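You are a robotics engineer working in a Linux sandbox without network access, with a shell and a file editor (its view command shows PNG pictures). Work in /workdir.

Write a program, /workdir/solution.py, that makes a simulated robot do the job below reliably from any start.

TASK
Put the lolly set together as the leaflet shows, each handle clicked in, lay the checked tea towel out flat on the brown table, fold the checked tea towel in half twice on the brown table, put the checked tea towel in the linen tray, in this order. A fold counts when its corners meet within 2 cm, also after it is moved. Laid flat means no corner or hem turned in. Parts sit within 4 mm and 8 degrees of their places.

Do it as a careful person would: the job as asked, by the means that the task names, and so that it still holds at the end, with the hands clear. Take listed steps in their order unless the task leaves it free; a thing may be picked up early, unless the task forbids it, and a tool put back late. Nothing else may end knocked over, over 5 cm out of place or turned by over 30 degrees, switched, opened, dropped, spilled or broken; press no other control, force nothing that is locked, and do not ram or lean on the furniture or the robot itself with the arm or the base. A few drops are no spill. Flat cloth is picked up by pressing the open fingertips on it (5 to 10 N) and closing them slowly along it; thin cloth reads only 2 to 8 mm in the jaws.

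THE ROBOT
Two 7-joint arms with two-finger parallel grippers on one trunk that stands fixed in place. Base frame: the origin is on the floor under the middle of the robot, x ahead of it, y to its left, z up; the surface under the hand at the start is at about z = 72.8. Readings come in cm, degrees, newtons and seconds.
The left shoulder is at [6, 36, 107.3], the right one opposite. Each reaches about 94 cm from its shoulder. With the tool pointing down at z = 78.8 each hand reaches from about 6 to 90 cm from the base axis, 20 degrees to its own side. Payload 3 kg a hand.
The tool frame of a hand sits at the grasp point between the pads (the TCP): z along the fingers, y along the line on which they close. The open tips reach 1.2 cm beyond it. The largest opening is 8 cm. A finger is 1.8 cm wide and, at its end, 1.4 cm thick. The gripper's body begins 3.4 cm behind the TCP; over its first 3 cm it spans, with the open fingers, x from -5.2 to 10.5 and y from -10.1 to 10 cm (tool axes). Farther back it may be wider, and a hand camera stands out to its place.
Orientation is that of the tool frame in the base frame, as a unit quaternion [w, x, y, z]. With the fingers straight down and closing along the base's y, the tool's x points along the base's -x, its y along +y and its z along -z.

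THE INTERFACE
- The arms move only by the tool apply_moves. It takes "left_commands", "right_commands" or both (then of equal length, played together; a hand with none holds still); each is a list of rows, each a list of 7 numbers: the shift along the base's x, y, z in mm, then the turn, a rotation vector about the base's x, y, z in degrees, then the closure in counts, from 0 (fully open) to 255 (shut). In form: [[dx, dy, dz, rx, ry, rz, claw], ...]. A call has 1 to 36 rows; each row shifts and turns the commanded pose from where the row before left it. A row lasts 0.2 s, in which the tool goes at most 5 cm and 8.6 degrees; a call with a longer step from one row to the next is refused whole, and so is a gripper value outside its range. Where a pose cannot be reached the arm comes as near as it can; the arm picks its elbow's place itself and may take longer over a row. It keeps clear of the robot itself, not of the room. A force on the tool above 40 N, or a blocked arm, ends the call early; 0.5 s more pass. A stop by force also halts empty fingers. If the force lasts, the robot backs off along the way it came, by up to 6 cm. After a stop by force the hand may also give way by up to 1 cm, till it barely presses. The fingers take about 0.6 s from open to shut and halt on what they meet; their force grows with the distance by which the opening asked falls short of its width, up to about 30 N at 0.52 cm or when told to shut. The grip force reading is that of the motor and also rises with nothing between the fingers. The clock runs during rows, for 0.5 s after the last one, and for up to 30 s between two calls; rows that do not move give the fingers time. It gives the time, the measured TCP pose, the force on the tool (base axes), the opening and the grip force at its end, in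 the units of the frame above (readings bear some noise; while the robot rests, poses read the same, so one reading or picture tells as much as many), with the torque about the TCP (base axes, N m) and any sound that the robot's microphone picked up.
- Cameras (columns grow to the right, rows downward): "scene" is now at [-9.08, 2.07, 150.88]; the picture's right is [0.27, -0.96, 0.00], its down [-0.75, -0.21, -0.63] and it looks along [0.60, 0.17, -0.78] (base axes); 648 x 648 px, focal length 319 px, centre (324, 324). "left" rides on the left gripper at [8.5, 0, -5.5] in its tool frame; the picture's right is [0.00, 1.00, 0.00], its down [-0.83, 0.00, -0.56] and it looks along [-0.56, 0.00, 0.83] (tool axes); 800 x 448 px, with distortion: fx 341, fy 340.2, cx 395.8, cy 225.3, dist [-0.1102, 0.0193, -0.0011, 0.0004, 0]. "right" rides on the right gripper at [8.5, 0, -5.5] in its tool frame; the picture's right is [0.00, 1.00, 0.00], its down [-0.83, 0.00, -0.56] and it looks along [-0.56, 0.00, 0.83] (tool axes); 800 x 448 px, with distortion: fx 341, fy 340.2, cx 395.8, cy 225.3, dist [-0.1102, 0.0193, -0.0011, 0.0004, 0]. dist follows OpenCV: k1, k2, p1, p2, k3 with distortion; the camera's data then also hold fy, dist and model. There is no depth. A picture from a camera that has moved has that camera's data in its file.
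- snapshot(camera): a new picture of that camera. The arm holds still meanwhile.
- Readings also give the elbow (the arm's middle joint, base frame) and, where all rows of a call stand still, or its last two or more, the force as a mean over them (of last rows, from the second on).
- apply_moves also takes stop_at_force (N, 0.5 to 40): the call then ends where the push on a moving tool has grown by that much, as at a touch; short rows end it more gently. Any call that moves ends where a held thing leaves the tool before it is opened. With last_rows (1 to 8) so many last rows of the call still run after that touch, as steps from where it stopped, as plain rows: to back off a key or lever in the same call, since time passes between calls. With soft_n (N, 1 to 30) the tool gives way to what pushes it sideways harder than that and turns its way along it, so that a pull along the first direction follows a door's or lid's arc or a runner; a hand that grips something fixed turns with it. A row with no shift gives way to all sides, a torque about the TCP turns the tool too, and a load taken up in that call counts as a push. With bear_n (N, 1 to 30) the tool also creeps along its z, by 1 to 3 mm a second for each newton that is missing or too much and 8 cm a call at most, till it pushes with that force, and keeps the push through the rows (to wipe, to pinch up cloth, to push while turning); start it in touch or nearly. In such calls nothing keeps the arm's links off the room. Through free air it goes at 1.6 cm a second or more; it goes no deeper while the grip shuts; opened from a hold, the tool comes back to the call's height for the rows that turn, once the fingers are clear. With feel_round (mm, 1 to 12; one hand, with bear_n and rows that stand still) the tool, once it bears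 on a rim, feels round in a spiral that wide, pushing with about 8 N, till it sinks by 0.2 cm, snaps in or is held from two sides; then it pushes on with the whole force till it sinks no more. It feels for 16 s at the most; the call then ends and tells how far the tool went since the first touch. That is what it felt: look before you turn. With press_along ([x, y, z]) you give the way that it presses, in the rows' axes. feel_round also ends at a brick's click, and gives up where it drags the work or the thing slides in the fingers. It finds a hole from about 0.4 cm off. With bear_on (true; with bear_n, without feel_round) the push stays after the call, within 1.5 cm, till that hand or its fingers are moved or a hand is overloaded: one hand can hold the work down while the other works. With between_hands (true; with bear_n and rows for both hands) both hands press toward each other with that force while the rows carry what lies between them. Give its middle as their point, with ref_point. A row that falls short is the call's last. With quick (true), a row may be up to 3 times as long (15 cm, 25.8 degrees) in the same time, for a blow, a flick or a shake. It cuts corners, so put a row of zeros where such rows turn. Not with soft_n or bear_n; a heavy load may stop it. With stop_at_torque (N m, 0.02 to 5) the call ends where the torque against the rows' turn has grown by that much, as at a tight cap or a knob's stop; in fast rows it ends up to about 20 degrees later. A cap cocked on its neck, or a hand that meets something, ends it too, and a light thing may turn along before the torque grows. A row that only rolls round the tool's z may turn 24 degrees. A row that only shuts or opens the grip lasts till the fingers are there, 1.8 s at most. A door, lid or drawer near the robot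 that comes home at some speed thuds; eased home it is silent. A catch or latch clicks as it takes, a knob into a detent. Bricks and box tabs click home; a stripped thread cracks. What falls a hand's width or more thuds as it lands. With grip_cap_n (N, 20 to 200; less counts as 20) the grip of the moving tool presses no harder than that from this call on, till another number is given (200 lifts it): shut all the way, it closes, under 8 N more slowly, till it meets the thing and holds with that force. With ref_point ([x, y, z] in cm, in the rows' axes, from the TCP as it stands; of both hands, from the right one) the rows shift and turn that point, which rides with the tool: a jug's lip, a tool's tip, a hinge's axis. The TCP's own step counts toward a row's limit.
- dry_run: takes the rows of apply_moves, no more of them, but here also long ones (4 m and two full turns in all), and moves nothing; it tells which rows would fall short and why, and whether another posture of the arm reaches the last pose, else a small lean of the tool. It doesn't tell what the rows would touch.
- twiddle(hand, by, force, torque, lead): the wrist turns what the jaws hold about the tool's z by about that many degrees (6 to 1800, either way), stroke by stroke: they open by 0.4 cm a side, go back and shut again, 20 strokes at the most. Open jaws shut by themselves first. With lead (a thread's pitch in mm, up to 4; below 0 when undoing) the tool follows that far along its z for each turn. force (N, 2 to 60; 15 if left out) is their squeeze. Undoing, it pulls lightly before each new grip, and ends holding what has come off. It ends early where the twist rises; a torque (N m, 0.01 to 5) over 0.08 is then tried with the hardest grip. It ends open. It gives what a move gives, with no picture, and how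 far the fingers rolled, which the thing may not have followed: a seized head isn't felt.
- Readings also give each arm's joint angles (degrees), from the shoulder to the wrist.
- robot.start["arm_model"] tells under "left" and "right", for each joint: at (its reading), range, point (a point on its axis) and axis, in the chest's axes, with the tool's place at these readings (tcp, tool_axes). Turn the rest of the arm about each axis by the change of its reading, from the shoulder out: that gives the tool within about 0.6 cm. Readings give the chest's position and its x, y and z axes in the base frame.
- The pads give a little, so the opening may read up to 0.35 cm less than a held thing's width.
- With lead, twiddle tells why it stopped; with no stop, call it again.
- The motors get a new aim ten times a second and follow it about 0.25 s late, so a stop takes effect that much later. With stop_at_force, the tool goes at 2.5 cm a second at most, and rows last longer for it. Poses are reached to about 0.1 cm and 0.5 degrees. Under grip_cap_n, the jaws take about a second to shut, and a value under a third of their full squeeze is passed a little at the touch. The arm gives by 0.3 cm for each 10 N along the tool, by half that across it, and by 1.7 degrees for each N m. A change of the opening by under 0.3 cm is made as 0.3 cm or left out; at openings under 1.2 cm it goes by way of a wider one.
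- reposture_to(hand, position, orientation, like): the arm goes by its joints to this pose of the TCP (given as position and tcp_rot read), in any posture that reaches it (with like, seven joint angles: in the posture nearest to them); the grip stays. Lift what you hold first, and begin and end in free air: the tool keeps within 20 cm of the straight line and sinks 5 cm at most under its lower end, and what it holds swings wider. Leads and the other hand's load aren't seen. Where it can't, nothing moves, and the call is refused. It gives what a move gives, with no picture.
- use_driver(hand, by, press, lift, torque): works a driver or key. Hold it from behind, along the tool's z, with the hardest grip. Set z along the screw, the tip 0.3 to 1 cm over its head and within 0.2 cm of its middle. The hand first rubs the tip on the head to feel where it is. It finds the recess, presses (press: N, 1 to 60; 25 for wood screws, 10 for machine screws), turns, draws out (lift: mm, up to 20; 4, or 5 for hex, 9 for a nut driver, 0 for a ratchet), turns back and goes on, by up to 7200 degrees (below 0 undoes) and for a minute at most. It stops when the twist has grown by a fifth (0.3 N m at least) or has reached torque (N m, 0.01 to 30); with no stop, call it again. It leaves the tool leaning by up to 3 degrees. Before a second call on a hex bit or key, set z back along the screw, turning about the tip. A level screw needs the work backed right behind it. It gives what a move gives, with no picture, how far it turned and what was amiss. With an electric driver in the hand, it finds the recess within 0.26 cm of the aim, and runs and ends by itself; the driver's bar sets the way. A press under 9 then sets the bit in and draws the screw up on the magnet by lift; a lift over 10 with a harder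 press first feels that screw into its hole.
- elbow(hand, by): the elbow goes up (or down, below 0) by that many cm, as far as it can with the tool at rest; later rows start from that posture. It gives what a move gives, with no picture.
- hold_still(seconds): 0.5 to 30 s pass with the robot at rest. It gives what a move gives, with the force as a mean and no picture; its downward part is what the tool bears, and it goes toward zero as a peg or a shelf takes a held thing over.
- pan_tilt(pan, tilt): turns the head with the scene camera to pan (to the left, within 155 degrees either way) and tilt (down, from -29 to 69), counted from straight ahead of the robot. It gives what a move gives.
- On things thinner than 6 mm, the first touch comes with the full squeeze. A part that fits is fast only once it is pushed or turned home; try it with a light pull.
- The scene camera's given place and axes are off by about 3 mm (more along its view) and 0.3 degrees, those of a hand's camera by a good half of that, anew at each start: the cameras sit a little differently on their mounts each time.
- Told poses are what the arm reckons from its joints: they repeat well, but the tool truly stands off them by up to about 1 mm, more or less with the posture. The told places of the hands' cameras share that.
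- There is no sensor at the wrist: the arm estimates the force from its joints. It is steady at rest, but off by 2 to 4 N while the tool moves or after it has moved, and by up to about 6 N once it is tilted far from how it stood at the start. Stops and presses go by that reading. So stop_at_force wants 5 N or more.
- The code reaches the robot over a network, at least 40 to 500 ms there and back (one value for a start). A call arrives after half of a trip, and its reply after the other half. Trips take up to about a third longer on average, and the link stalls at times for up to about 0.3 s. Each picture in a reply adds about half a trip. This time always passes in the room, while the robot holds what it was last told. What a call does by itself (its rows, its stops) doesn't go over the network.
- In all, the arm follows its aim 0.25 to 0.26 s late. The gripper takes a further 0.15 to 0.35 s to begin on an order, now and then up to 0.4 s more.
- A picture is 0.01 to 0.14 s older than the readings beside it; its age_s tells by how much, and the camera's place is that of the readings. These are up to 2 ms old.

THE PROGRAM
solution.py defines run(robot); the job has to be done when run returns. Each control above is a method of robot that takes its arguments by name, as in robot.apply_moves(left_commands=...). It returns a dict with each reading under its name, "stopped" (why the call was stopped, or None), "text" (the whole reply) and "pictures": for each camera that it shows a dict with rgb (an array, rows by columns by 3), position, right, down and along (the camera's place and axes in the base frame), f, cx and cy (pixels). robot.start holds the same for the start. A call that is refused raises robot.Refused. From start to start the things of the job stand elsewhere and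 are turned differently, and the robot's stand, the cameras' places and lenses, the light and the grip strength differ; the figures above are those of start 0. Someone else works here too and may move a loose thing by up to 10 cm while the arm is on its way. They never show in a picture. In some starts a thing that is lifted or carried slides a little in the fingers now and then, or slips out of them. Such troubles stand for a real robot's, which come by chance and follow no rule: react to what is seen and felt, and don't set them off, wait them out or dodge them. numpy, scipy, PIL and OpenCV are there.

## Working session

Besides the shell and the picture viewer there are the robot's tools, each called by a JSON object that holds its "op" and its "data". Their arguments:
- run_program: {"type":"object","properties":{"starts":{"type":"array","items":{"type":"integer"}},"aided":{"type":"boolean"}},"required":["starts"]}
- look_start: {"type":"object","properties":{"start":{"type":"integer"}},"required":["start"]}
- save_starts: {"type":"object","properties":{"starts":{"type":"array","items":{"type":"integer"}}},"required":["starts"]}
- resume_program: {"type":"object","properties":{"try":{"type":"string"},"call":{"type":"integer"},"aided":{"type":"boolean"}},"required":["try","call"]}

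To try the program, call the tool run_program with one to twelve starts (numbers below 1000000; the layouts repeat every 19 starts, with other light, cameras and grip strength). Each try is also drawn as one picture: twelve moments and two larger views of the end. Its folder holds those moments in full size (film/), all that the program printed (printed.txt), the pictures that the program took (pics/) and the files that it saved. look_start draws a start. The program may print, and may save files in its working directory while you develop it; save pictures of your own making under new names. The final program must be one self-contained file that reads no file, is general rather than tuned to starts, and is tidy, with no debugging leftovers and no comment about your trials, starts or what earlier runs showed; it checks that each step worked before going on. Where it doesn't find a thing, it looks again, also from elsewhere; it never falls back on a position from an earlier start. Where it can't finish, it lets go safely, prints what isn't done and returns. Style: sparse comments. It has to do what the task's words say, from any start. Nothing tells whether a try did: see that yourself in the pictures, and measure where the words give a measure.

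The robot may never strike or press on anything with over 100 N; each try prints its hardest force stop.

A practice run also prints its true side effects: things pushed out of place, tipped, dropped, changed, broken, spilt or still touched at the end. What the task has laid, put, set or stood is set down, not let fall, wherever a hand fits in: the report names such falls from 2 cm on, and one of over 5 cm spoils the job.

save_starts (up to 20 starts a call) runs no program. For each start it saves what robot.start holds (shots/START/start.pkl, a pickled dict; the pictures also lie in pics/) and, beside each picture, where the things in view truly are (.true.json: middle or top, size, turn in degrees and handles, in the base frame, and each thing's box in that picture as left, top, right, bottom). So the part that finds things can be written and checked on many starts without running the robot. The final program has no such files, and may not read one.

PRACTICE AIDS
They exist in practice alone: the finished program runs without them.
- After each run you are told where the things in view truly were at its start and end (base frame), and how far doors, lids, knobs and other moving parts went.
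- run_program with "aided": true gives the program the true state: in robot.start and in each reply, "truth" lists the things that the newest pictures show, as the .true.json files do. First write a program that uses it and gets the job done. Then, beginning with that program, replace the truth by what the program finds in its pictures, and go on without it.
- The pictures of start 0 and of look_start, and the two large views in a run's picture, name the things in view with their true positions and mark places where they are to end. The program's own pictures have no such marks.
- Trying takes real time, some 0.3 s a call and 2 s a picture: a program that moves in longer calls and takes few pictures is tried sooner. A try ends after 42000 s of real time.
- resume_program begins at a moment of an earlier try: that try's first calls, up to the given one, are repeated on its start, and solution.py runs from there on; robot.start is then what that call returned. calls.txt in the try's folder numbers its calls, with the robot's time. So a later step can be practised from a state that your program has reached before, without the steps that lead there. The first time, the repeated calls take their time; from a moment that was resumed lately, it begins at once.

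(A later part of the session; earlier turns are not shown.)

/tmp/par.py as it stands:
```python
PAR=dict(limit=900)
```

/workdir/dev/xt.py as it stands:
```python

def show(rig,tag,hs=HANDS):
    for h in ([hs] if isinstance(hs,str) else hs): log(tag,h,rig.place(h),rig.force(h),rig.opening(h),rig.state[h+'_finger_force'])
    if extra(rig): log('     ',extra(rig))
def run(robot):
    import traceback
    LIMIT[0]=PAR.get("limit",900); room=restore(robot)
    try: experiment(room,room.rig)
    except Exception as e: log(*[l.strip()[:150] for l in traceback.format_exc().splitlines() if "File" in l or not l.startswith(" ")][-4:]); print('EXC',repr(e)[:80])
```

```bash
cd /workdir; cat src/34_fold.py src/36_stow.py src/90_run.py src/95_dev.py
```

```text
class Folding(Towel):
    """Folds by lifting the towel at both ends of its middle line and laying it down to one side."""

    ROLL_ROOM = 20

    def crease(self, place, half, *stops):
        """Ways for hands that hold a crease along the y of a place."""
        return {h: [(apply(place, [ahead, SIDE[h] * half, height]), -SIDE[h] * place[:3, 1]) for ahead, height in stops] for h in HANDS}

    def between(self, spots):
        """The place on the table under the middle of the hands' spots, and half their distance."""
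        across = at_height(spots["left"] - spots["right"], 0)
        return frame(at_height(spots["right"] + across / 2, self.room.z), rot(Z, bearing(across) - 90)), norm(across) / 2

    def awkward(self, place, half, *aheads):
        """A rough cost of holding a crease ahead of a place: arms stretched, cramped or passing over the other hand."""
        tips, lacks = {h: apply(place, [(ahead, SIDE[h] * half, 0) for ahead in aheads]) for h in HANDS}, []
        for hand, arm in self.rig.arms.items():
            out, across = (tips[hand] - arm.shoulder) * [1, 1, 0], tips[OTHER[hand]] - tips[hand]
            aside = -SIDE[hand] * np.cross(unit(out), across)[:, 2]
            lacks += [(norm(out) - 76) / 8, (38 - norm(out)) / 10, ((out * across).sum(1) < 0) * (19 - aside) / 5]
        return (np.maximum(lacks, 0) ** 2).sum(0).max()

    def strain(self, ways, plan):
        """How awkward it is for the arms to follow their ways from given stances."""
        try:
            return np.mean([cost for cost, _ in self.track(ways, plan)])
        except Failure:
            return np.inf

    def stroke_off(self, way, stroke, width):
        """Opens the jaws on the move, so that the rear fingers lay the pinched ridges flat."""
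        rows = {hand: [] for hand in HANDS}
        for share, hand in itertools.product((0.25, 0.5, 0.75, 1, 1, 1), HANDS):
            self.rig.asked[hand] = share * width
            rows[hand].append(self.rig.row(hand, stroke / 12 * way))
        self.rig.send(rows)
        place, half = self.between({hand: self.tips(hand) for hand in HANDS})
        height = self.tips("left")[2] - self.room.z
        try:
            self.carry(self.crease(place, half, (stroke / 2, height + 1), (stroke / 2, height + 7)), speed=1.0, smooth=1)
        finally:
            self.held.clear()

    def at_rim(self, corners):
        """The place on the table's rim in front of the towel."""
        table = self.room.table.pose
        return table @ frame(apply(inverse(table), corners.mean(0)) * Y)

    def footprint(self, corners):
        """Points round the room that the towel takes up before and after its second fold."""
        shapes = np.array([corners, apply(self.at_rim(corners), np.sign(CORNERS) * [12, LONG / 4, 0] + 15 * X)])
        return np.linspace(shapes, np.roll(shapes, 1, 1), 12).reshape(-1, 3)

    def berths(self):
        """Costs and places for the tray, best for both hands to reach into first; a place's x runs across the tray."""
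        room, now, options = self.room, self.room.tray.pose, []
        points = room.obstacles(room.tray)
        points = points[points[:, 2] < room.z + 1]
        for ahead, left, turn in itertools.product(range(10, 32, 2), range(0, 50, 2), range(-20, 91, 10)):
            place = room.table.pose @ frame((ahead, left, 0), rot(Z, turn))
            pose = place @ frame(R=rot(Z, 90))
            overhang = max(1 - room.rim_distance(apply(pose, TRAY.corners)).min(), 0)
            if overhang < 5 and TRAY.hulls[0].distance(apply(inverse(pose), points)).min() > 4:
                away = abs(wrap(bearing(pose[:3, 0]) - bearing(now[:3, 0]), 180)) + norm(pose[:3, 3] - now[:3, 3])
                options.append((self.awkward(place, 11, -9, 7) + away / 200 + (overhang / 4) ** 2, place))
        return [np.array(column) for column in zip(*sorted(options, key=lambda option: option[0]))]

    def berths_beside(self, corners):
        costs, places = self.berths
        local = (self.footprint(corners) - places[:, None, :3, 3]) @ places[:, :3, :2]
        clear = (np.abs(local) - [11.5, 15.5]).max(2).min(1) > 2.5
        return zip(costs[clear], places[clear])

    def half_places(self):
        """Places for the first crease, best first: both folds and the way into the tray have to be within reach."""
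        room, options = self.room, []
        things, tray = (cKDTree(points[:, :2]) for points in (room.obstacles(room.tray), room.tray.skin))
        for ahead, left, turn in itertools.product((4, 8), range(-24, 20, 2), range(-90, 91, 15)):
            place = room.table.pose @ frame(left * Y, rot(Z, turn)) @ frame(-HALF.mean(0))
            place = shifted(place, (ahead - room.rim_distance(apply(place, HALF)).min()) * room.table.pose[:3, 0])
            corners = apply(place, HALF)
            free = min(things.query(self.footprint(corners)[:, :2])[0].min(), tray.query(self.footprint(corners)[:, :2])[0].min())
            if free > 2:
                second = min(self.awkward(frame(corners.mean(0), rot(Z, quarter) @ place[:3, :3]), 11, 0) for quarter in (90, -90))
                berth = next(self.berths_beside(corners + 1.5 * self.way(0, 1)), [np.inf])[0]
                options.append((self.awkward(place, 16.5, -24, 0) + second + berth + tightness(free, 7.0), place))
        options = ((cost + self.pinch_plan(self.second_grips(apply(place, HALF)))[0], place)
                   for cost, place in sorted(options, key=lambda option: option[0]))
        return list(itertools.islice((option for option in options if option[0] < np.inf), 10))

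    def lifting(self, start, top, half, height):
        shares = ((0, 0.25), (0.33, 0.65), (0.67, 0.9), (1, 1))
        return joined(*(self.crease(blend(start, top, across), half, (0, up * height)) for across, up in shares))

    def fold_once(self, corners):
        """Returns the corners of the folded towel, those of the crease first."""
        places, options = self.half_places(), []
        for grips in self.middle_grips(corners, 6.5, 1.3):
            cost, plan = self.pinch_plan(grips)
            start, half = self.between({hand: grip[0] for hand, grip in grips.items()})
            for rank, place in places if plan else ():
                lift = self.lifting(start, place @ frame(-(1.15 * HALF_DROP + 4) * X), half, HALF_DROP + 4)
                lay = self.crease(place, half, (-17, HALF_DROP / 2 + 3.3), (-3, 2.5), (0, 1))
                options.append((cost + rank + self.strain(joined(lift, lay, self.crease(place, half, (6.5, 2))), plan), grips, lift, lay, place))
        log("fold options", np.array([o[0] for o in options]), np.array([p[0] for p in places])[[0, -1]])  #D
        cost, *choice = min(options, key=lambda option: option[0], default=[np.inf])
        if cost == np.inf:
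            raise Failure("the arms cannot fold the towel where it lies")
        grips, lift, lay, place = choice
        log("place", apply(inverse(self.site), place[:3, 3])[:2], round(bearing(place[:3, 0]) - bearing(self.site[:3, 0])))  #D
        self.pinch(grips)
        self.carry(lift, speed=2.0, smooth=3)
        self.rig.rest(2.0)
        errs(self, "up 1")  #D
        self.carry(lay, speed=2.0, smooth=3)
        self.stroke_off(place[:3, 0], 6.0, 6.0)
        return apply(place, HALF)

    def check_half(self, corners):
        corners, lacks = self.measure(corners, 0.4)
        errs(self, "FOLD1", None)  #D
        if np.abs(sides_of(corners) - [SHORT, LONG / 2] * 2).max() > 2.5:
            raise Failure("the first fold is askew")
        return corners

    def second_grips(self, corners):
        return min(self.middle_grips(corners, OPEN, 1.6), key=lambda grips: self.pinch_plan(grips)[0])

    def fold_again(self, corners):
        """Folds a second time, over the table's rim, and leaves the opened jaws round the pinched ridges."""
        self.pinch(self.second_grips(corners))
        place, half = self.between({hand: self.tips(hand) for hand in HANDS})
        rim = self.at_rim(corners)
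        self.carry(self.lifting(place, rim @ frame(2 * X), half, QUARTER_DROP + 4), speed=2.0, smooth=3)
        self.rig.rest(2.0)
        errs(self, "up 2", "right"); self.rig.look("scene")  #D
        self.carry(self.crease(rim, half, (21, 3), (26, 1)), speed=3.0, smooth=2)
        self.rig.grip(HANDS, 2.8, wait=2)
        self.rig.rest(3.0)
        errs(self, "FOLD2", "right"); self.rig.look("scene")  #D

    def tray_ways(self, place, half):
        """Ways into the tray at a place, in which the hems come down inside its near wall, and on along its floor."""
        hang = TRAY_FLOOR + QUARTER_DROP
        return (self.crease(place, half, (-4, hang + 6)), self.crease(place, half, (-5, hang + 1.5), (-9.2, hang + 1)),
                self.crease(place, half, (-5, hang - 1.5), (5, TRAY_FLOOR + 3), (7, TRAY_FLOOR + 1)))

    def berth(self, corners):
        plan = self.pinch_plan(self.second_grips(corners))[1]
        options = [(cost + self.strain(joined(*self.tray_ways(place, 11)), plan), place)
                   for cost, place in itertools.islice(self.berths_beside(corners), 8) if plan]
        cost, place = min(options, key=lambda option: option[0], default=(np.inf, None))
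        if cost == np.inf:
            raise Failure("there is no place for the tray within both arms' reach")
        log("berth", cost, apply(inverse(self.site), place[:3, 3])[:2], round(gap(place, self.site)[1]))  #D
        return place

    def lay_in(self, berth):
        """Shuts the jaws on the ridges again and lays the folded towel in the tray."""
        tray = min((self.room.tray.pose @ frame(R=rot(Z, quarter)) for quarter in (90, -90)), key=lambda place: gap(place, berth)[1])
        self.rig.grip(HANDS, 0.0, wait=3)
        self.check_holds()
        place, half = self.between({hand: self.tips(hand) for hand in HANDS})
        over, inside, along = self.tray_ways(tray, half)
        self.carry(joined(self.crease(place, half, (0, 8), (0, QUARTER_DROP + 6.5)), over), speed=2.0, smooth=3)
        self.rig.rest(2.0)
        self.carry(inside, speed=1.0, smooth=2)
        self.rig.rest(1.0)
        errs(self, "inside", "right"); self.rig.look("scene")  #D
        self.carry(along, speed=4.0, smooth=1)
        errs(self, "laid", "right")  #D
        self.stroke_off(tray[:3, 0], 0.5, 3.0)
        errs(self, "TRAY", "right"); self.rig.look("left")  #D


def joined(*ways):
    return {hand: [stop for way in ways for stop in way[hand]] for hand in HANDS}


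# ---------------------------------------------------------------- the tray

def locate_tray(room):
    room.park()
    for turn in (0, -15, 15):
        room.rig.turn_head(turn + (40 if room.tray is None else bearing(room.tray.pose[:3, 3])), 50)
        tray = find_tray(room.rig.look("scene"), room.table, room.tray)
        if tray:
            room.tray = Thing(TRAY_WALLS, tray.pose)
            log("tray", tray.pose[:3, 3], bearing(tray.pose[:3, 0]), [(t.get("centre"), t.get("yaw")) for t in room.rig.robot.truth if "tray" in t["name"]])  #D
            return tray.pose
    raise Failure("the tray is not to be seen")


def slide_tray(room, goal):
    """Takes a wall of the tray with the left hand and slides the tray to the goal."""
    rig, arm = room.rig, room.rig.arms["left"]
    for _ in range(4):
        now = room.tray.pose
        goal = min((goal @ frame(R=rot(Z, half)) for half in (0, 180)), key=lambda p: gap(p, now)[1])
        if gap(now, goal)[0] < 1.5 and gap(now, goal)[1] < 5:
            return
        way, options = [blend(now, goal, share) for share in np.linspace(0, 1, 9)], []
        walls = (0, 15.2), (90, 11.2), (180, 15.2), (270, 11.2)
        for (turn, reach), along, flip, lean in itertools.product(walls, (0, 5, -5), (90, -90), (0, 15, -15)):
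            hold = down(rot(Z, turn) @ [reach, along, 3.2], turn + flip, lean)
            joints, slack = arm.solve([pose @ hold for pose in way])
            if slack.min() > 4 and np.abs(np.diff(joints, axis=0)).max() < 45:
                options.append((reach / 4 + abs(along) / 5 + abs(lean) / 15 + max(25 - slack.min(), 0) / 5, hold, joints[0]))
        if not options:
            raise Failure("the tray is out of reach")
        _, hold, joints = min(options, key=lambda option: option[0])
        rig.asked["left"] = 3.2
        room.travel({"left": shifted(now @ hold, 5 * Z)}, {"left": joints})
        if not rig.probe("left", now @ hold, 0.5, 8) and rig.grip("left", 0.0, wait=2, grip_cap_n=200) > 0.15:
            log("wall", hold[:3, 3], rig.opening("left"), rig.state["left_finger_force"])  #D
            rig.move("left", [pose @ hold for pose in way[1:]], speed=1.2, turn=3.5, smooth=3)
            log("slid", rig.force("left"), rig.opening("left"), rig.state["stopped"])  #D
            room.tray.pose = rig.pose("left") @ inverse(hold)
        rig.grip("left", 3.2, wait=2)
        room.go({"left": room.raised(rig.pose("left"), 8)}, speed=2.0)
        locate_tray(room)
    raise Failure("the tray does not go where it should")


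# ---------------------------------------------------------------- the job

def put_towel_away(room):
    home = locate_tray(room)
    room.rig.grip(HANDS, 6.0, grip_cap_n=200)
    for _ in range(3):
        corners = Spreading(room).spread()
        folding = Folding(room)
        try:
            corners = folding.check_half(folding.fold_once(corners))
            berth = folding.berth(corners)
            room.park()
            slide_tray(room, berth @ frame(R=rot(Z, 90)))
            folding.fold_again(folding.check_half(corners))
            folding.lay_in(berth)
            return
        except Failure as trouble:
            true(folding, f"TROUBLE {trouble}")  #D
            folding.put_down()
        finally:
            room.park()
            slide_tray(room, home)
            errs(folding, "END")  #D
    raise Failure("the towel is not neatly folded in the tray")


def run(robot):
    robot = Spy(robot)  #D
    room = Room(Rig(robot))
    room.go({h: shifted(room.rig.pose(h), [-4, 0, 10]) for h in HANDS})
    room.park()
    room.calibrate_cameras()
    room.find_furniture()
    try:
        Assembly(room).run()
        room.park()
        dump(room, f'room{CALLS[0]}.pkl'); log("ASSEMBLED")  #D
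        put_towel_away(room)
    except Failure as trouble:
        print("Not done:", trouble)
    room.park()


_run = run  #D
def run(robot):  #D
    import traceback  #D
    try: _run(robot)  #D
    except Exception as e: log(traceback.format_exc()); print("EXC", repr(e)[:80])  #D
```

```bash
cd /workdir; cat src/12_models.py src/30_cloth.py src/18_room.py
```

```text
def rounded(wx, wy, cut, *heights):
    return Hull([(i * (wx / 2 - a), j * (wy / 2 - cut + a), z)
                 for i in (-1, 1) for j in (-1, 1) for a in (0, cut) for z in heights])


# The parts have z up as they sit in the finished set, and x across their thin side.
MOULD = Shape("mould", "pale",
              [taper((0, 1.4, 3.1), (1.6, 2.0, 4.0), (6.4, 2.0, 4.0)), taper((6.4, 2.7, 4.7), (7.2, 2.7, 4.7))],
              [rot(Y, 180), rot(Y, 86), rot(X, 86), np.eye(3)])
HANDLE = Shape("handle", "orange",
               [taper((0, 0.28, 0.5), (0.4, 0.28, 1.0), (4.4, 0.28, 1.0)),
                taper((4.38, 1.15, 3.1), (4.68, 1.45, 3.4), (5.1, 1.45, 3.4)),
                taper((5.1, 2.66, 4.64), (5.38, 2.66, 4.64)), rounded(0.86, 2.18, 0.18, 5.38, 8.5)],
               [rot(Y, 106), rot(Y, 77), rot(X, 111), rot(X, 68)])
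FUNNEL = Shape("funnel", "green",
               [turned((0, 0.78), (0.4, 1.1), (2.5, 1.1)), turned((2.45, 1.65), (4.42, 4.32), (5.4, 4.32))],
               [rot(Y, 180), rot(Y, 69), rot(Y, 90)])
STAND = Shape("stand", "blue", [box((-8.2, -3.6, 0), (8.2, 3.6, 4.2)), box((-1.4, 3.6, 0), (1.4, 6.8, 4.2))], grain=0.9)
BLOCK = Shape("block", "wood", [taper((0, 16.4, 5.2), (3.0, 16.4, 5.2))], grain=0.9)
TRAY = Shape("tray", "wood", [rounded(31.0, 23.0, 1.0, 0, 3.5)], grain=1.5)
TRAY_WALLS = Shape("tray", "wood", [box((s * 14.9, -11.5, 0), (s * 15.5, 11.5, 3.5)) for s in (-1, 1)]
                   + [box((-15.5, s * 10.9, 0), (15.5, s * 11.5, 3.5)) for s in (-1, 1)], grain=1.0)
LEAFLET = Shape("leaflet", "pale", [taper((0, 19.3, 42.0), (26.5, 0.3, 42.0))], grain=2.0)
TABLE = Shape("table", "brown", [box((0, -64, -3), (70, 64, 0))], grain=30.0)
LONG, SHORT = 52.0, 35.0
DIAGONAL = float(np.hypot(LONG, SHORT))
CORNERS = np.array([(1, 1, 0), (1, -1, 0), (-1, -1, 0), (-1, 1, 0)]) * [SHORT / 2, LONG / 2, 0]
SHEET = Shape("towel", "cloth", [taper((0, SHORT, LONG), (2, SHORT, LONG))], grain=2.0)
TABLE_HEIGHT = 72.8
HALF = np.sign(CORNERS) * [LONG / 4, SHORT / 2, 0] + (2.5 - LONG / 4) * X
HALF_DROP, QUARTER_DROP = 23.5, 14.5
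TRAY_FLOOR = 0.6
JAW_ROOM = 0.7

SEATS = ([(MOULD, frame((x, 0, 0.8))) for x in (-5.6, 0, 5.6)]
         + [(HANDLE, frame((x, 0, 2.95))) for x in (-5.6, 0, 5.6)]
         + [(FUNNEL, frame((0, 5.4, 1.65)))])
DEPTHS = {MOULD: 3.4, HANDLE: 5.05, FUNNEL: 2.55}

PAD = Shape("pad", "black", [Hull([(s * x, y, z) for s in (-1, 1) for y in (0.0, 1.02)
                                   for x, z in ((0.8, -0.56), (0.8, 0.95), (0.7, 1.14), (0.52, 1.22))])])
FINGER = Shape("finger", "pale",
               [box((-0.88, 0, -0.58), (0.88, 1.42, TIP)),
                Hull([(s * x, y, z) for s in (-1, 1) for x, y, z in (
                    (0.9, 0.9, -0.5), (0.9, 1.6, -0.5), (1.05, 2.65, -2.5), (1.05, 1.5, -4.0), (1.05, 2.65, -4.0))])])
GRIPPER = Shape("gripper", "pale",
                [taper((-3.4, 3.9, 20.0), (-5.0, 4.2, 20.5), (-10.0, 4.8, 20.2)),
                 box((-5.2, -1.8, -7.6), (-2.0, 1.8, -4.5)),
                 Hull([(x, y, z) for y in (-1.1, 1.1) for x, z in ((7.6, -6.1), (9.35, -4.9), (10.6, -6.7), (8.8, -7.9))]),
                 Hull([(x, y, z + dz) for y in (-0.5, 0.5) for dz in (-0.6, 0.6) for x, z in ((2, -8.8), (8.5, -6.7))]),
                 rounded(9.2, 9.2, 2.7, -10.0, -28.0)], grain=1.0)
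BALL = Shape("ball", "pale", [turned(*((ARM_RADIUS * np.sin(a), 2.1 * ARM_RADIUS * np.cos(a)) for a in (-1.2, -0.4, 0.4, 1.2)))],
             grain=9.0)


def fingers(tool, opening, shape=FINGER):
    return [Thing(shape, tool @ frame(R=rot(Z, turn)) @ frame(opening / 2 * Y)) for turn in (0, 180)]


def hand_parts(tool, opening):
    return fingers(tool, opening) + [Thing(GRIPPER, tool)]


def clearance(parts, points, enough=3.0):
    """Distance between solids and a cloud of points, up to `enough`."""
    for part in parts:
        local = apply(inverse(part.pose), points)
        for hull in part.shape.hulls:
            reach = max(enough, 0.0)
            near = ((local > hull.corners.min(0) - reach) & (local < hull.corners.max(0) + reach)).all(1)
            if near.any():
                enough = min(enough, float(hull.distance(local[near]).min()))
    return enough


def skin_of(things):
    return np.vstack([t.skin for t in things])


# ---------------------------------------------------------------- seeing the towel

def sides_of(corners):
    return norm(np.roll(corners, -1, 0) - corners)


class Corner:
    def __init__(self, tip, inward, angle):
        self.tip, self.inward, self.angle = tip, inward, angle


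class Outline:
    """The towel's rim as a picture shows it on the table, anticlockwise in even steps."""

    STEP = 0.25

    def __init__(self, room, picture, height=0.2):
        self.plan = plan = Plan(room.table.pose, (-1, 66), (-62, 62), 0.2)
        points = plan.points + height * Z
        pixels = picture.project(points)
        seen = picture.inside(pixels, 2) & (picture.depth(points) > 0)
        seen &= sample(room.hidden(picture).astype(np.uint8), pixels, cv2.INTER_NEAREST) == 0
        stripes = sample(colour_map(picture, "check"), pixels)
        cloth = morph(seen & (np.maximum(sample(colour_map(picture, "cloth"), pixels), stripes) > 0.5), cv2.MORPH_OPEN, 1)
        self.mask = ndimage.binary_fill_holes(largest(cloth, stripes + 0.01))
        self.area = float(self.mask.sum() * plan.cell ** 2)
        if self.area < 2 or self.area > 60 and stripes[self.mask].mean() < 0.02:
            raise Failure("the towel is not to be seen")
        self.shade = np.log(sample(picture.rgb[..., 0], pixels) + 8.0, dtype=np.float32)
        self.hems = plan.points[self.mask & morph(morph(seen & ~cloth, cv2.MORPH_OPEN, 5), cv2.MORPH_DILATE, 1)]
        rim = cv2.findContours(self.mask.astype(np.uint8), cv2.RETR_EXTERNAL, cv2.CHAIN_APPROX_NONE)[0][0][::-1, 0]
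        rim = ndimage.gaussian_filter1d(rim.astype(float), 1.0, axis=0, mode="wrap")
        way = np.concatenate([[0], np.cumsum(norm(np.diff(rim, axis=0)))]) * plan.cell
        rim = np.column_stack([np.interp(np.arange(0, way[-1], self.STEP), way, c) for c in rim.T])
        self.points = plan.place(rim)
        self.sure = sample(ndimage.binary_erosion(seen, iterations=3).astype(np.uint8), rim, cv2.INTER_NEAREST) > 0

    def covers(self, points):
        return sample(self.mask.astype(np.uint8), self.plan.cells(points), cv2.INTER_NEAREST) > 0

    def corners(self, blunt=130):
        """The tips of the rim, with the way into the cloth and the angle between the edges."""
        reach = int(5 / self.STEP)
        ahead, behind = (unit(sum(np.roll(self.points, -side * k, 0) - self.points for k in range(2, reach, 2)))
                         for side in (1, -1))
        angles = np.degrees(np.arctan2(np.cross(ahead, behind)[:, 2], (ahead * behind).sum(1))) % 360
        tips = (angles == ndimage.minimum_filter1d(angles, reach, mode="wrap")) & (angles < blunt)
        tips &= ndimage.minimum_filter1d(self.sure, reach + 1, mode="wrap")
        return [Corner(self.points[k], rot(Z, angles[k] / 2) @ ahead[k], angles[k]) for k in np.flatnonzero(tips)]

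    def weave(self, spot, radius):
        """The direction of the stripes round a spot, as a bearing between -45 and 45."""
        near = (norm(self.plan.points - spot) < radius) & morph(self.mask, cv2.MORPH_ERODE, 4)
        rows, columns = (ndimage.gaussian_filter(self.shade, 1.3, order)[near] for order in ((1, 0), (0, 1)))
        slopes = columns + 1j * rows
        return wrap(np.degrees(np.angle((slopes ** 4 / (np.abs(slopes) ** 2 + 1e-9)).sum())) / 4 + bearing(self.plan.origin[:3, 0]), 90)

    def sheet(self):
        """Frame and size of the least rectangle round the towel, and how far the rim stays behind it at the most."""
        middle, turn, length, width = rectangle(self.points)
        pose = frame(middle, rot(Z, wrap(turn - 90, 180)))
        corners = apply(pose, np.sign(CORNERS) * [width / 2, length / 2, 0])
        sides = np.linspace(corners, np.roll(corners, -1, 0), 40, axis=1)
        return pose, length, width, cKDTree(self.points).query(sides)[0]

    def corner_like(self, tip, inward, within):
        """The corner that best matches the expected one."""
        near = [c for c in self.corners(150) if norm(c.tip - tip) < within and angle_between(c.inward, inward) < 75]
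        if not near:
            raise Failure("a corner of the towel is not where it should be")
        return min(near, key=lambda c: (c.tip - tip) @ inward + 0.5 * norm(c.tip - tip) + max(c.angle - 95, 0) / 15)

    def square(self, tip, inward):
        """Where the hems of a corner meet when they are drawn straight on, whatever becomes of the tip itself."""
        local = (self.hems - tip) @ np.column_stack([inward, np.cross(Z, inward), Z])
        local = local[(np.abs(norm(local) - 8.5) < 4) & (local[:, 0] > 0)]
        sides, fits = [local[side * local[:, 1] > 1] for side in (1, -1)], []
        if min(map(len, sides)) < 8:
            return tip
        for turn in range(-24, 25, 2):
            normals = np.array([heading(turn - 45), heading(turn + 45)])
            offsets = [np.median(side @ normal) for side, normal in zip(sides, normals)]
            misfit = sum(np.minimum(np.abs(s @ n - o), 0.5).mean() for s, n, o in zip(sides, normals, offsets))
            fits.append((misfit, (np.array(offsets) - 0.1) @ normals))
        misfit, meeting = min(fits, key=lambda f: f[0])
        return tip + rot(Z, bearing(inward)) @ meeting * (norm(meeting) < 3.5)

    def reach(self, tip, inward):
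        """How far the cloth sticks out beyond a point near one of its corners."""
        return float(np.max((tip - self.hems[norm(self.hems - tip) < 4]) @ inward, initial=-4))

    def span(self, corner, depth):
        """Middle and width of the cloth across a corner, as far in as fingers at that depth reach."""
        across, steps = np.cross(Z, corner.inward), np.arange(-4, 4.01, 0.2)
        lines = corner.tip + np.linspace(0, depth + 0.9, 8)[:, None, None] * corner.inward + steps[:, None] * across
        covered = np.append(steps[self.covers(lines).any(0)], 0.0)
        return corner.tip + depth * corner.inward + across * (covered.min() + covered.max()) / 2, np.ptp(covered)


class Room:
    """What stands where, and moves of the arms that keep clear of it."""

    def __init__(self, rig):
        self.rig = rig
        self.table = self.tray = self.leaflet = self.stand = self.block = None
        self.loose, self.seated, self.carried = [], {}, {}
        self.heap, self.felt = np.zeros((0, 3)), False

    @property
    def z(self):
        return TABLE_HEIGHT if self.table is None else self.table.pose[2, 3]

    def things(self, but=None):
        fixed = [self.tray, self.leaflet, self.stand, self.block]
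        return [t for t in fixed + self.loose + list(self.seated.values()) if t is not None and t is not but]

    def obstacles(self, but=None):
        return np.vstack([np.zeros((1, 3))] + [t.skin for t in self.things(but)])

    def hand_room(self, parts, points):
        return min(clearance(parts, points), *(p.lowest - self.z for p in parts))

    def arm_room(self, hand, joints, points):
        balls = self.rig.arms[hand].balls(joints)[0]
        high = points[points[:, 2] > balls[:, 2].min() - ARM_RADIUS - 4]
        return norm(balls[:, None] - high).min(initial=balls[:, 2].min() - self.z) - ARM_RADIUS

    def room_between(self, joints):
        """Distance from each arm to the other arm and hand."""
        balls = {h: self.rig.arms[h].balls(joints[h])[0] for h in HANDS}
        room = norm(balls["left"][:, None] - balls["right"]).min() - 2 * ARM_RADIUS
        for hand in HANDS:
            body = Thing(GRIPPER, self.rig.arms[hand].tool_at(joints[hand]))
            room = min(room, body.distance(balls[OTHER[hand]]).min() - ARM_RADIUS)
        return room

    def solids(self, hand, tool):
        parts = hand_parts(tool, self.rig.asked[hand])
        if hand in self.carried:
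            shape, hold = self.carried[hand]
            parts.append(Thing(shape, tool @ inverse(hold)))
        return parts

    def raised(self, pose, level):
        return shifted(pose, max(0.0, self.z + level - pose[2, 3]) * Z)

    def ways(self, hand, start, goal):
        """Ways from one pose with its joints to another, which rise over what stands between.

        The tool turns as evenly turning joints would turn it. With a part in the hand, the ways that
        keep it low and far from the table's rim come first.
        """
        arm, relief, shares = self.rig.arms[hand], self.relief(), np.linspace(0, 1, 41)
        poses = np.array(arm.path(start[1], goal[1], start[0], goal[0], shares))
        solids = self.solids(hand, np.eye(4))
        cloud = np.unique(skin_of(solids).round(), axis=0) @ poses[:, :3, :3].transpose(0, 2, 1)
        tracks, (a, b), found = [poses[:, :3, 3]], poses[[0, -1], :3, 3], []
        if hand in self.carried:
            for bulge, (early, late) in itertools.product((0, 7, -7, 14, -14, 21, -21), ((0, 1), (0, 0.5), (0.5, 1))):
                s = ramp(shares, early, late)[:, None]
                tracks.append(a + s * (b - a) + bulge * np.sin(np.pi * s) * unit(np.cross(b - a, Z)))
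        for track, spare in itertools.product(tracks, (0, 8, 18)):
            points = track[:, None] + cloud
            lift = (self.z + relief(points) - points[..., 2]).max(1) + spare + 1.5 * (hand not in self.carried) * np.sin(np.pi * shares)
            lift = ndimage.maximum_filter1d(np.maximum(lift, 0), 3)
            track = track + (lift - 50 * np.abs(shares[:, None] - shares)).max(1, keepdims=True) * Z
            load = track + poses[:, :3, :3] @ solids[-1].middle
            risk = load[:, 2] + (0.7 * np.maximum(18 - self.rim_distance(load), 0) if hand in self.carried else 0)
            found.append((risk.max() + risk.mean() + 0.04 * norm(np.diff(load, axis=0)).sum() + 0.1 * spare, track))
        steps = np.clip(np.arange(-4, len(shares) + 4), 0, len(shares) - 1)
        for _, track in sorted(found, key=lambda way: way[0]):
            way = poses[steps]
            way[:, :3, 3] = np.vstack([np.linspace(a, track[0], 5)[:-1], track, np.linspace(track[-1], b, 5)[1:]])
            joints, slack = arm.solve(way, start[1] + shares[steps, None] * (goal[1] - start[1]), 12)
            if slack.min() >= 0:
                yield way, joints

    def mutual_room(self, now, ways):
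        room = 3.0
        for k in range(1, len(next(iter(ways.values()))[0]), 2):
            tools, joints = ({h: ways[h][part][k] if h in ways else now[h][part] for h in HANDS} for part in (0, 1))
            room = min(room, self.room_between(joints))
            if gap(*tools.values())[0] < 40:
                room = clearance(self.solids("left", tools["left"]), skin_of(self.solids("right", tools["right"])), room)
        return room

    def route(self, now, goals):
        """The first ways to the goals on which the arms have room, and that room."""
        points, chosen, least = self.obstacles(), {}, np.inf
        for hand in sorted(goals, key=lambda h: h not in self.carried):
            best = -np.inf, None
            for way in itertools.islice(self.ways(hand, now[hand], goals[hand]), 30):
                rooms = np.array([self.arm_room(hand, joints, points) for joints in way[1]])
                room = min(rooms[:7].min() + max(1.0, 1.5 - rooms[0]), rooms[7:-6].min(), rooms[-6:].min() + 1.0)
                if room > best[0] and len(chosen) + 1 == len(goals):
                    room = min(room, self.mutual_room(now, {**chosen, hand: way}))
                if room > best[0] + 0.2:
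                    best = room, way
                if room > 1.2:
                    break
            if best[1] is None:
                return best
            least, chosen[hand] = min(least, best[0]), best[1]
        return least, chosen

    def travel(self, goals, seeds=None):
        """Takes the hands to their goals, one after the other if need be."""
        rig, best, stops = self.rig, (-np.inf, []), {}
        for hand, goal in goals.items():
            (joints,), (slack,) = rig.arms[hand].solve(goal, (seeds or {}).get(hand))
            if slack < 0:
                raise Failure(f"a goal is out of the {hand} arm's reach")
            if not rig.is_at(hand, goal, 0.2):
                stops[hand] = goal, joints
        homes = {h: (self.home(h), rig.arms[h].solve(self.home(h))[0][0]) for h in stops if h not in self.carried}
        orders = [[stops] if stops else []]
        if len(stops) == 2:
            orders += [[{a: stops[a]}, {b: stops[b]}] for a, b in OTHER.items()]
            orders += [[{b: homes[b]}, {a: stops[a]}, {b: stops[b]}] for a, b in OTHER.items() if b in homes]
        elif homes:
            orders.append([homes, stops])
        for posture, order in itertools.product((rig.joints, lambda h: rig.arms[h].solve(rig.pose(h))[0][0]), orders):
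            now, legs, room = {h: (rig.pose(h), posture(h)) for h in HANDS}, [], np.inf
            for leg in order:
                free, ways = self.route(now, leg)
                now, legs, room = {**now, **leg}, legs + [ways], min(room, free)
            if room > best[0] + 0.3:
                best = room, legs
            if room > 1.0:
                break
        log("travel", list(goals), round(best[0], 1), [list(w) for w in best[1]]) if best[0] < 1.2 or len(best[1]) > 1 else 0  #D
        if best[0] < 0.3:
            raise Failure("there is no clear way for the arms")
        for ways in best[1]:
            [log("    high", h, *(round(f([self.solids(h, t)[-1].middle[2] - self.z for t in ways[h][0]]), 1) for f in (np.mean, np.max))) for h in ways if h in self.carried]  #D
            self.check(rig.swing(ways, 2.5 if set(ways) & set(self.carried) else 4.6), {h: way[0][-1] for h, way in ways.items()})

    def go(self, goals, **options):
        if not all(self.rig.is_at(h, goal, 0.05) for h, goal in goals.items()):
            stopped = self.rig.move_both(goals, **options)
            if not stopped and not all(self.rig.is_at(h, goal, 0.3) for h, goal in goals.items()):
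                stopped = self.rig.move_both(goals)
            self.check(stopped, goals)

    def check(self, stopped, goals):
        if stopped:
            raise Failure(f"a move was stopped: {stopped}")
        if not all(self.rig.is_at(h, goal, 0.6) for h, goal in goals.items()):
            log(self.rig.state["text"])  #D
            raise Failure("a hand did not get to its goal")

    def home(self, hand):
        return down([42, 50 * SIDE[hand], self.z + 48], 0, 20)

    def park(self, hands=HANDS):
        rig = self.rig
        for _ in range(4):
            with contextlib.suppress(Failure):
                return self.travel({h: self.home(h) for h in hands})
            log("PARK escape")  #D
            rig.move_both({h: [shifted(rig.pose(h), 4 * Z + out * unit(self.home(h)[:3, 3] - rig.place(h))) for out in (0, 7)]
                           for h in hands}, speed=1.5)
        raise Failure("the arms do not get clear")

    def vantage(self, hand, target, distance, yaw, lean=-12):
        """The reachable pose nearest to the wished one from which a hand's camera looks at the target."""
        poses, costs = [], []
        for turn, tilt, scale in itertools.product((0, 20, -20, 45, -45), (0, 12, -12, 24, -24, 40), (1, 0.8, 1.2)):
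            tool = down((0, 0, 0), yaw + turn, lean + tilt)
            camera = tool @ self.rig.mounts[hand]
            poses.append(shifted(tool, target - scale * distance * camera[:3, 2] - camera[:3, 3]))
            costs.append(abs(turn) + abs(tilt) + 60 * abs(scale - 1))
        joints, slack = self.rig.arms[hand].solve(poses)
        points = self.obstacles()
        for k in np.argsort(costs + 2 * np.maximum(22 - slack, 0)):
            if slack[k] > 3 and min(self.hand_room(hand_parts(poses[k], OPEN), points),
                                    self.arm_room(hand, joints[k], points),
                                    self.room_between({hand: joints[k], OTHER[hand]: self.rig.joints(OTHER[hand])})) > 2.5:
                return poses[k]
        return None

    def look_at(self, hand, target, distance, yaws, lean=-12):
        pictures = []
        for yaw in yaws:
            pose = self.vantage(hand, target, distance, yaw, lean)
            if pose is not None:
                self.travel({hand: pose})
                pictures.append(self.rig.look(hand))
        return pictures

    def hidden(self, picture):
        """Pixels in which the robot or a thing hides the table."""
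        rig, things = self.rig, hiders(picture, self.things(self.tray))
        arms = np.zeros((picture.height, picture.width), np.uint8)
        for hand in set(HANDS) - {picture.camera}:
            things += hand_parts(rig.pose(hand), rig.opening(hand))
            for ball in rig.arms[hand].balls(rig.joints(hand))[0]:
                Thing(BALL, frame(ball)).draw(picture, arms)
        return shadow(picture, things, 3) | (arms > 0)

    def towel_site(self, but=()):
        """The best place for the open towel, its long side across, and the room round it."""
        sites = np.array([frame((x, y, 0), rot(Z, turn)) for turn, x, y in
                          itertools.product(range(-9, 10, 3), np.arange(19, 27, 0.5), range(-8, 22))])
        corners = np.array([apply(site, CORNERS) for site in sites])
        points = apply(inverse(self.table.pose), np.vstack([t.skin for t in self.things() if t not in but]))
        points = points[points[:, 2] < 2]
        free = np.array([(np.abs(apply(inverse(site), points)) - CORNERS[0])[:, :2].max(1).min() for site in sites])
        reach = np.max([self.rig.arms[h].span(apply(self.table.pose, corners[:, k])) for k, h in enumerate(HANDS)], 0)
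        lacks = np.maximum([5 - free, 4.5 - corners[..., 0].min(1), (reach - 82) / 2], 0)
        k = np.argmin((lacks ** 2).sum(0) + 0.1 * reach)
        return self.table.pose @ sites[k], free[k]

    def calibrate_cameras(self):
        pictures = {h: [] for h in HANDS}
        for width in (5.0, 1.5):
            self.rig.grip(HANDS, width)
            for hand in HANDS:
                pictures[hand].append(self.rig.look(hand))
        for hand in HANDS:
            error, share = calibrate_mount(pictures[hand])
            log("mount", error[:3, 3], share)  #D
            if share > 0.4:
                self.rig.mount_errors[hand] = error

    def find_furniture(self):
        for pan, tilt in ((0, 45), (15, 40), (-15, 50)):
            self.rig.turn_head(pan, tilt)
            picture = self.rig.look("scene")
            self.table = self.table or find_table(picture, self.z)
            if self.table:
                self.tray = self.tray or find_tray(picture, self.table)
                self.leaflet = self.leaflet or find_leaflet(picture, self.table)
                self.heap = find_heap(picture, self.table)
            if self.tray and self.leaflet:
                return
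        if self.table is None:
            raise Failure("the table was not found")

    def feel_table(self, pictures):
        """Finds the table's height by a touch where the pictures show it bare."""
        plan, rig = Plan(self.table.pose, (0, 48), (-63, 10), 0.5), self.rig
        bare = np.max([plan.lay(p, colour_map(p, "brown")) for p in pictures], 0) > 0.5
        bare &= np.max([plan.lay(p, colour_map(p, c)) for p in pictures for c in ("orange", "green", "blue")], 0) < 0.5
        taken = plan.points[morph(~bare, cv2.MORPH_OPEN, 1)]
        spots, rim, free = self.free_spots((40, 68), (-60, 10))
        free = np.min([free, cKDTree(taken).query(spots)[0], 2 * rim], 0)
        tools = [down(spots[k] + TIP * Z, yaw) for k in np.argsort(-free)[:12] for yaw in (0, 30, -30, 60, -60, 90)]
        points, rig.asked["right"] = np.vstack([self.obstacles(), taken + 6 * Z]), 1.5
        touch = max((tool for tool, slack in zip(tools, rig.arms["right"].solve([shifted(t, 16 * Z) for t in tools])[1])
                     if slack > 8), key=lambda tool: clearance(hand_parts(tool, 1.5), points), default=tools[0])
        self.travel({"right": shifted(touch, 16 * Z)})
        rig.move("right", shifted(touch, 2.5 * Z), speed=0.5, stop_at_force=8)
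        if not rig.probe("right", shifted(touch, -2.5 * Z), 0.2, 6) or not rig.is_at("right", touch, 2.4):
            raise Failure("the table is not where it was seen")
        rise, self.felt = (rig.place("right")[2] - touch[2, 3]) * Z, True
        for thing in [self.table] + self.things():
            thing.pose = shifted(thing.pose, rise)
        self.go({"right": shifted(touch, 16 * Z)})

    def rim_distance(self, points):
        local = apply(inverse(self.table.pose), points)
        return np.min([local[:, 0], 70 - local[:, 0], 64 - np.abs(local[:, 1])], 0)

    def free_spots(self, xs, ys):
        """Places on the table and the distance of each from its rim and from the nearest thing."""
        spots = Plan(frame(self.z * Z), xs, ys, 2.0).points.reshape(-1, 3)
        taken = cKDTree(np.vstack([self.obstacles(), self.heap])[:, :2])
        return spots, self.rim_distance(spots), taken.query(spots[:, :2])[0]

    def relief(self):
        """A function that tells how high over the table a hand has to keep at given points."""
        plan = Plan(frame(), (0, 140), (-130, 130), 1.0)
        heights = np.full(plan.points.shape[:2], 2.0, np.float32)
        points = np.vstack([self.obstacles() + 2 * Z, self.heap + 1.5 * Z])
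        columns, rows = np.clip(plan.cells(points).round().astype(int), 0, (139, 259)).T
        np.maximum.at(heights, (rows, columns), points[:, 2] - self.z)
        heights = cv2.dilate(heights, disc(2))
        return lambda places: sample(heights, plan.cells(places), cv2.INTER_NEAREST)
```

```bash
cd /workdir; ls dev; cat dev/bx.sh dev/ll.sh dev/l.sh; cat dev/x22.py; cat dev/xcommon.py 2>/dev/null; ls -d */ ; ls tries 2>/dev/null | tail -5
```

```text
a.png
b.png
build.sh
bx.sh
col.pkl
ctx.py
e.py
ed.py
fake.py
hm.py
l.sh
lay.pkl
lib.py
ll.sh
m1.py
m10.py
m11.py
m12.py
m13.py
m14.py
m15.py
m16.py
m17.py
m18.py
m2.py
m3.py
m4.py
m5.py
m6.py
m7.py
m8.py
m9.py
mont.py
par.sh
pv.py
sh.sh
tools.py
v.py
w1.py
w2.py
w3.py
w4.py
x1.py
x10.py
x11.py
x12.py
x13.py
x14.py
x2.py
x20.py
x21.py
x22.py
x3.py
x4.py
x5.py
x6.py
x7.py
x8.py
x9.py
xe.py
xm.py
xt.py
z.py
zh.sh
zz.sh
#!/bin/bash
# bx.sh xfile "params"
cd /workdir/dev; echo "PAR=dict($2)" > /tmp/par.py; ./build.sh /tmp/ctx.py /tmp/par.py dev/xt.py dev/$1.py >/dev/null
#!/bin/bash
# ll.sh n [pattern]: logs of the last n tries
cd /workdir; date +%T; for r in $(ls runs | tail -$1); do echo "== $r"; grep -E "${2:-.}" runs/$r/log.txt | grep -v "stops so far" | cut -c1-${3:-200}; done
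#!/bin/bash
# log and montage of the latest try
cd /workdir; r=$(ls runs | tail -1); date +%T; cut -c1-${2:-230} runs/$r/log.txt | grep -v "stops so far"; cd dev; python3 hm.py 5 $r:${1:-2}:99
def experiment(room,rig):
    def spread(S): return S.measure(apply(S.site,CORNERS))[0]
    Spreading.spread=spread; put_towel_away(room)
dev/
old/
pics/
runs/
shots/
src/
start0/
```

```bash
cd /workdir; cat dev/xt.py; cat dev/x20.py; cat dev/pv.py; cat dev/z.py; cat dev/sh.sh; ls runs | tail -5; cut -c1-220 runs/074_start13/log.txt; cat runs/074_start13/calls.txt | tail -120 | cut -c1-100 | head -70
```

```text
def show(rig,tag,hs=HANDS):
    for h in ([hs] if isinstance(hs,str) else hs): log(tag,h,rig.place(h),rig.force(h),rig.opening(h),rig.state[h+'_finger_force'])
    if extra(rig): log('     ',extra(rig))
def run(robot):
    import traceback
    LIMIT[0]=PAR.get("limit",900); room=restore(robot)
    try: experiment(room,room.rig)
    except Exception as e: log(*[l.strip()[:150] for l in traceback.format_exc().splitlines() if "File" in l or not l.startswith(" ")][-4:]); print('EXC',repr(e)[:80])
def experiment(room,rig):
    put_towel_away(room)
# pv.py cols cell run:n,n:a0,a1,l0,l1 ... plan views in site frame
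from tools import *
from fake import FakeRobot
ims=[]
for a in sys.argv[3:]:
    r,ns,b=a.split(':'); r=os.path.basename(rundir(r if 'start' in r else r+'*')); room=load_room(r); st=int(r.split('start')[1])%19
    room.rig=Rig(FakeRobot(st)); site=room.towel_site()[0]; b=[float(v) for v in b.split(',')]
    for n in ns.split(','):
        p=run_pic(r,int(n),room,8); plan=Plan(site,b[:2],b[2:],float(sys.argv[2]))
        im=np.ascontiguousarray(sample(p.rgb,p.project(plan.points+.2*Z),cv2.INTER_CUBIC).transpose(1,0,2)[::-1,::-1,::-1]); cv2.putText(im,f'{st}:{n}',(4,14),0,.45,(0,255,255)); ims.append(im)
tile(ims,int(sys.argv[1]))
# z.py cols size run:n[,n..][:x,y,w,h] ...   crops of pictures
from tools import *
ims=[]; W=int(sys.argv[2])
for a in sys.argv[3:]:
    r,ns,b=(a+':').split(':')[:3]
    for n in ns.split(','):
        p=load(glob.glob(rundir(r+'*')+f'/pics/{int(n):03d}_*.png')[0])
        if b or p.camera!='scene':
            box=[int(v) for v in b.split(',')] if b else (200,100,400,320); im=View(p,box,W/box[2]).im
        else: im=around(p,[58,12,73],220,176,W/220).im
        cv2.putText(im,n,(4,14),0,.45,(0,255,255)); ims.append(im)
tile(ims,int(sys.argv[1]))
#!/bin/bash
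# sh.sh run pattern cols cell box [camera]: plan views of the last picture before each matching log line
cd /workdir/dev; python3 - "$@" <<'P'
import sys,subprocess
from tools import *
args=[]
for r in sorted(glob.glob('/workdir/runs/'+sys.argv[1]+'*'),key=lambda r:int(r.split('start')[1])):
    fs=sorted((int(os.path.basename(f).split('_')[0]),f) for f in glob.glob(r+'/pics/*.png')); fs=[f for f in fs if f[0]]
    off=fs[0][0] if os.path.exists(r+'/room0.pkl') else 0
    ns=[]
    for l in open(r+'/log.txt'):
        if sys.argv[2] in l and l[0]=='[':
            c=int(l[1:].split()[0])+off; ns.append(max(n for n,f in fs if n<=c and (sys.argv[6:] or ['scene'])[0] in f))
    if ns: args.append(os.path.basename(r)+':'+','.join(map(str,ns))+':'+sys.argv[5])
subprocess.run(['python3','pv.py',sys.argv[3],sys.argv[4]]+args)
P
070_start13
071_start13
072_start13
073_start12
074_start13
[5 977s 4r] tray shares [0.98 0.98]
[5 977s 4r] tray [60.25 60.59 73.14] -5.13 [(None, -95.0)]
[12 992s 16r] measured 18.2,26.3 17.6,-24.7 -17.4,-24.9 -17.0,26.3 sides [50.96 34.96 51.2  35.2 ] lacks [ 0.28 -0.06 -0.    0.28] | 18.3,26.6,-0.0 -16.9,26.3,-0.0 -17.5,-24.9,-0.0 17.9,-24.8,0.2 1.0 tcp
[12 992s 35r] fold options [ inf  inf 4.15 4.12 4.49 4.13 4.19  inf 5.39 4.56  inf  inf 5.75 5.68 6.09 5.69 5.79  inf 6.99 6.1 ] [2.97 3.91]
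[12 992s 35r] place [ 11.41 -10.09] -60
[20 1040s 100r] pinch left right w [6.5 6.5] touch [0.07 0.16] lean [(0, 0), (12, 0)] [0.26, 0.26]
[23 1048s 129r] up 1 11.8,25.0,3.4 -19.3,8.6,3.5 -19.9,8.5,3.5 11.7,24.7,3.3 03:0.3(-0.1,-0.3,-0.1) 12:0.5(-0.5,-0.1,0.0) [0.26, 0.26]
[33 1081s 179r] measured 28.9,-5.2 -3.1,-20.7 -14.6,2.2 17.4,18.3 sides [35.63 25.69 35.81 26.12] lacks [-0.44 -0.51  0.4   0.28] | 17.7,18.1,0.2 -14.2,2.5,0.1 -14.4,1.7,0.2 17.7,17.5,-0.0 0.52 tcp
[33 1081s 179r] FOLD1 17.7,18.1,0.2 -14.2,2.5,0.1 -14.4,1.7,0.2 17.7,17.5,-0.0 03:0.6(-0.1,-0.6,-0.2) 12:0.8(-0.3,-0.8,0.1) [6.03, 6.03]
[33 1081s 183r] berth 1.96 [-7.5 31. ] 0
[37 1100s 196r] wall [ 0.  11.2  3.2] 0.6 26.0
[38 1106s 204r] slid [ 3.8 -0.4  0.1] 0.6 None
[43 1114s 210r] tray shares [0.95 0.94]
[43 1114s 210r] tray [48.95 42.21 73.06] -83.56 [(None, -174.0)]
[49 1127s 221r] measured 28.9,-5.2 -3.4,-20.6 -14.5,2.5 17.8,18.1 sides [35.86 25.64 35.86 25.86] lacks [-0.4  -0.38  0.39  0.23] | 17.7,18.1,0.2 -14.2,2.5,0.1 -14.4,1.7,0.2 17.7,17.5,-0.0 0.52 tcp
[49 1127s 221r] FOLD1 17.7,18.1,0.2 -14.2,2.5,0.1 -14.4,1.7,0.2 17.7,17.5,-0.0 03:0.6(-0.1,-0.6,-0.2) 12:0.8(-0.3,-0.8,0.1) [3.2, 6.03]
[57 1158s 336r] pinch left right w [8. 8.] touch [0.23 0.26] lean [(0, 0), (0, 0)] [0.39, 0.81]
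[60 1166s 371r] up 2 -16.2,11.5,4.4 -18.3,11.2,4.5 -20.3,8.7,0.9 -17.4,11.1,4.0 max 6.1 [0.39, 0.78]
[65 1176s 414r] FOLD2 -5.2,11.9,-0.0 -6.9,11.8,-0.0 -10.8,9.5,0.3 -6.7,11.3,-0.0 max 6.1 [2.81, 2.78]
[73 1195s 484r] inside -14.0,44.4,2.6 -16.3,43.8,2.4 -15.1,41.6,0.6 -14.0,43.8,1.8 max 3.6 [0.39, 0.65]
[76 1198s 498r] laid -13.0,44.4,0.6 -13.8,43.9,0.8 -17.5,41.4,1.5 -14.2,43.8,0.6 max 5.5 [0.42, 0.65]
[79 1204s 522r] TRAY -12.9,44.5,0.6 -13.7,44.0,0.8 -17.4,41.5,1.6 -14.1,43.9,0.6 max 5.5 [3.02, 2.96]
[84 1220s 540r] wall [ 0.  11.2  3.2] 0.6 26.1
[85 1227s 573r] slid [ 1.  -0.4  0.6] 0.6 None
[90 1235s 584r] tray shares [0.91 0.89]
[90 1235s 584r] tray [60.77 61.17 73.05] -5.02 [(None, -95.0)]
[91 1235s 585r] END -8.2,45.7,0.6 -7.8,44.6,0.8 -6.2,40.7,1.6 -7.9,44.3,0.6 max 5.5 [3.2, 2.96]
435 927.7 s apply_moves
436 929.1 s apply_moves
437 930.6 s apply_moves
438 933.4 s apply_moves
439 934.9 s apply_moves
440 936.5 s apply_moves
441 936.7 s snapshot
442 938.2 s apply_moves
443 939.9 s apply_moves
444 942.7 s apply_moves
445 944.3 s apply_moves
446 945.9 s apply_moves
447 946.0 s snapshot
448 950.1 s apply_moves
449 951.6 s apply_moves
450 953.2 s apply_moves
451 955.9 s apply_moves
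452 957.2 s apply_moves
453 958.9 s apply_moves
454 959.0 s snapshot
455 960.5 s apply_moves
456 962.2 s apply_moves
457 964.9 s apply_moves
458 966.3 s apply_moves
459 967.9 s apply_moves
460 968.1 s snapshot
461 972.3 s apply_moves
462 973.5 s pan_tilt
463 973.6 s snapshot
464 973.9 s snapshot
465 974.1 s snapshot
466 975.3 s hold_still
467 976.8 s pan_tilt
468 977.0 s snapshot
469 979.0 s apply_moves
470 983.4 s apply_moves
471 983.5 s snapshot
472 987.8 s apply_moves
473 992.3 s apply_moves
474 992.5 s snapshot
475 992.8 s snapshot
476 1018.5 s apply_moves
477 1020.8 s apply_moves
478 1024.0 s apply_moves
479 1025.3 s apply_moves
480 1028.1 s apply_moves
481 1029.4 s apply_moves
482 1038.8 s apply_moves
483 1039.9 s apply_moves
484 1045.8 s apply_moves
485 1048.5 s hold_still
486 1048.6 s snapshot
487 1054.5 s apply_moves
488 1056.4 s apply_moves
489 1061.3 s apply_moves
490 1067.4 s apply_moves
491 1071.6 s apply_moves
492 1071.8 s snapshot
493 1075.6 s apply_moves
494 1080.8 s apply_moves
495 1081.0 s snapshot
496 1081.3 s snapshot
497 1090.4 s apply_moves
498 1095.0 s apply_moves
499 1098.0 s apply_moves
500 1099.7 s apply_moves
501 1106.5 s apply_moves
502 1108.0 s apply_moves
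503 1109.5 s apply_moves
504 1112.6 s apply_moves
```

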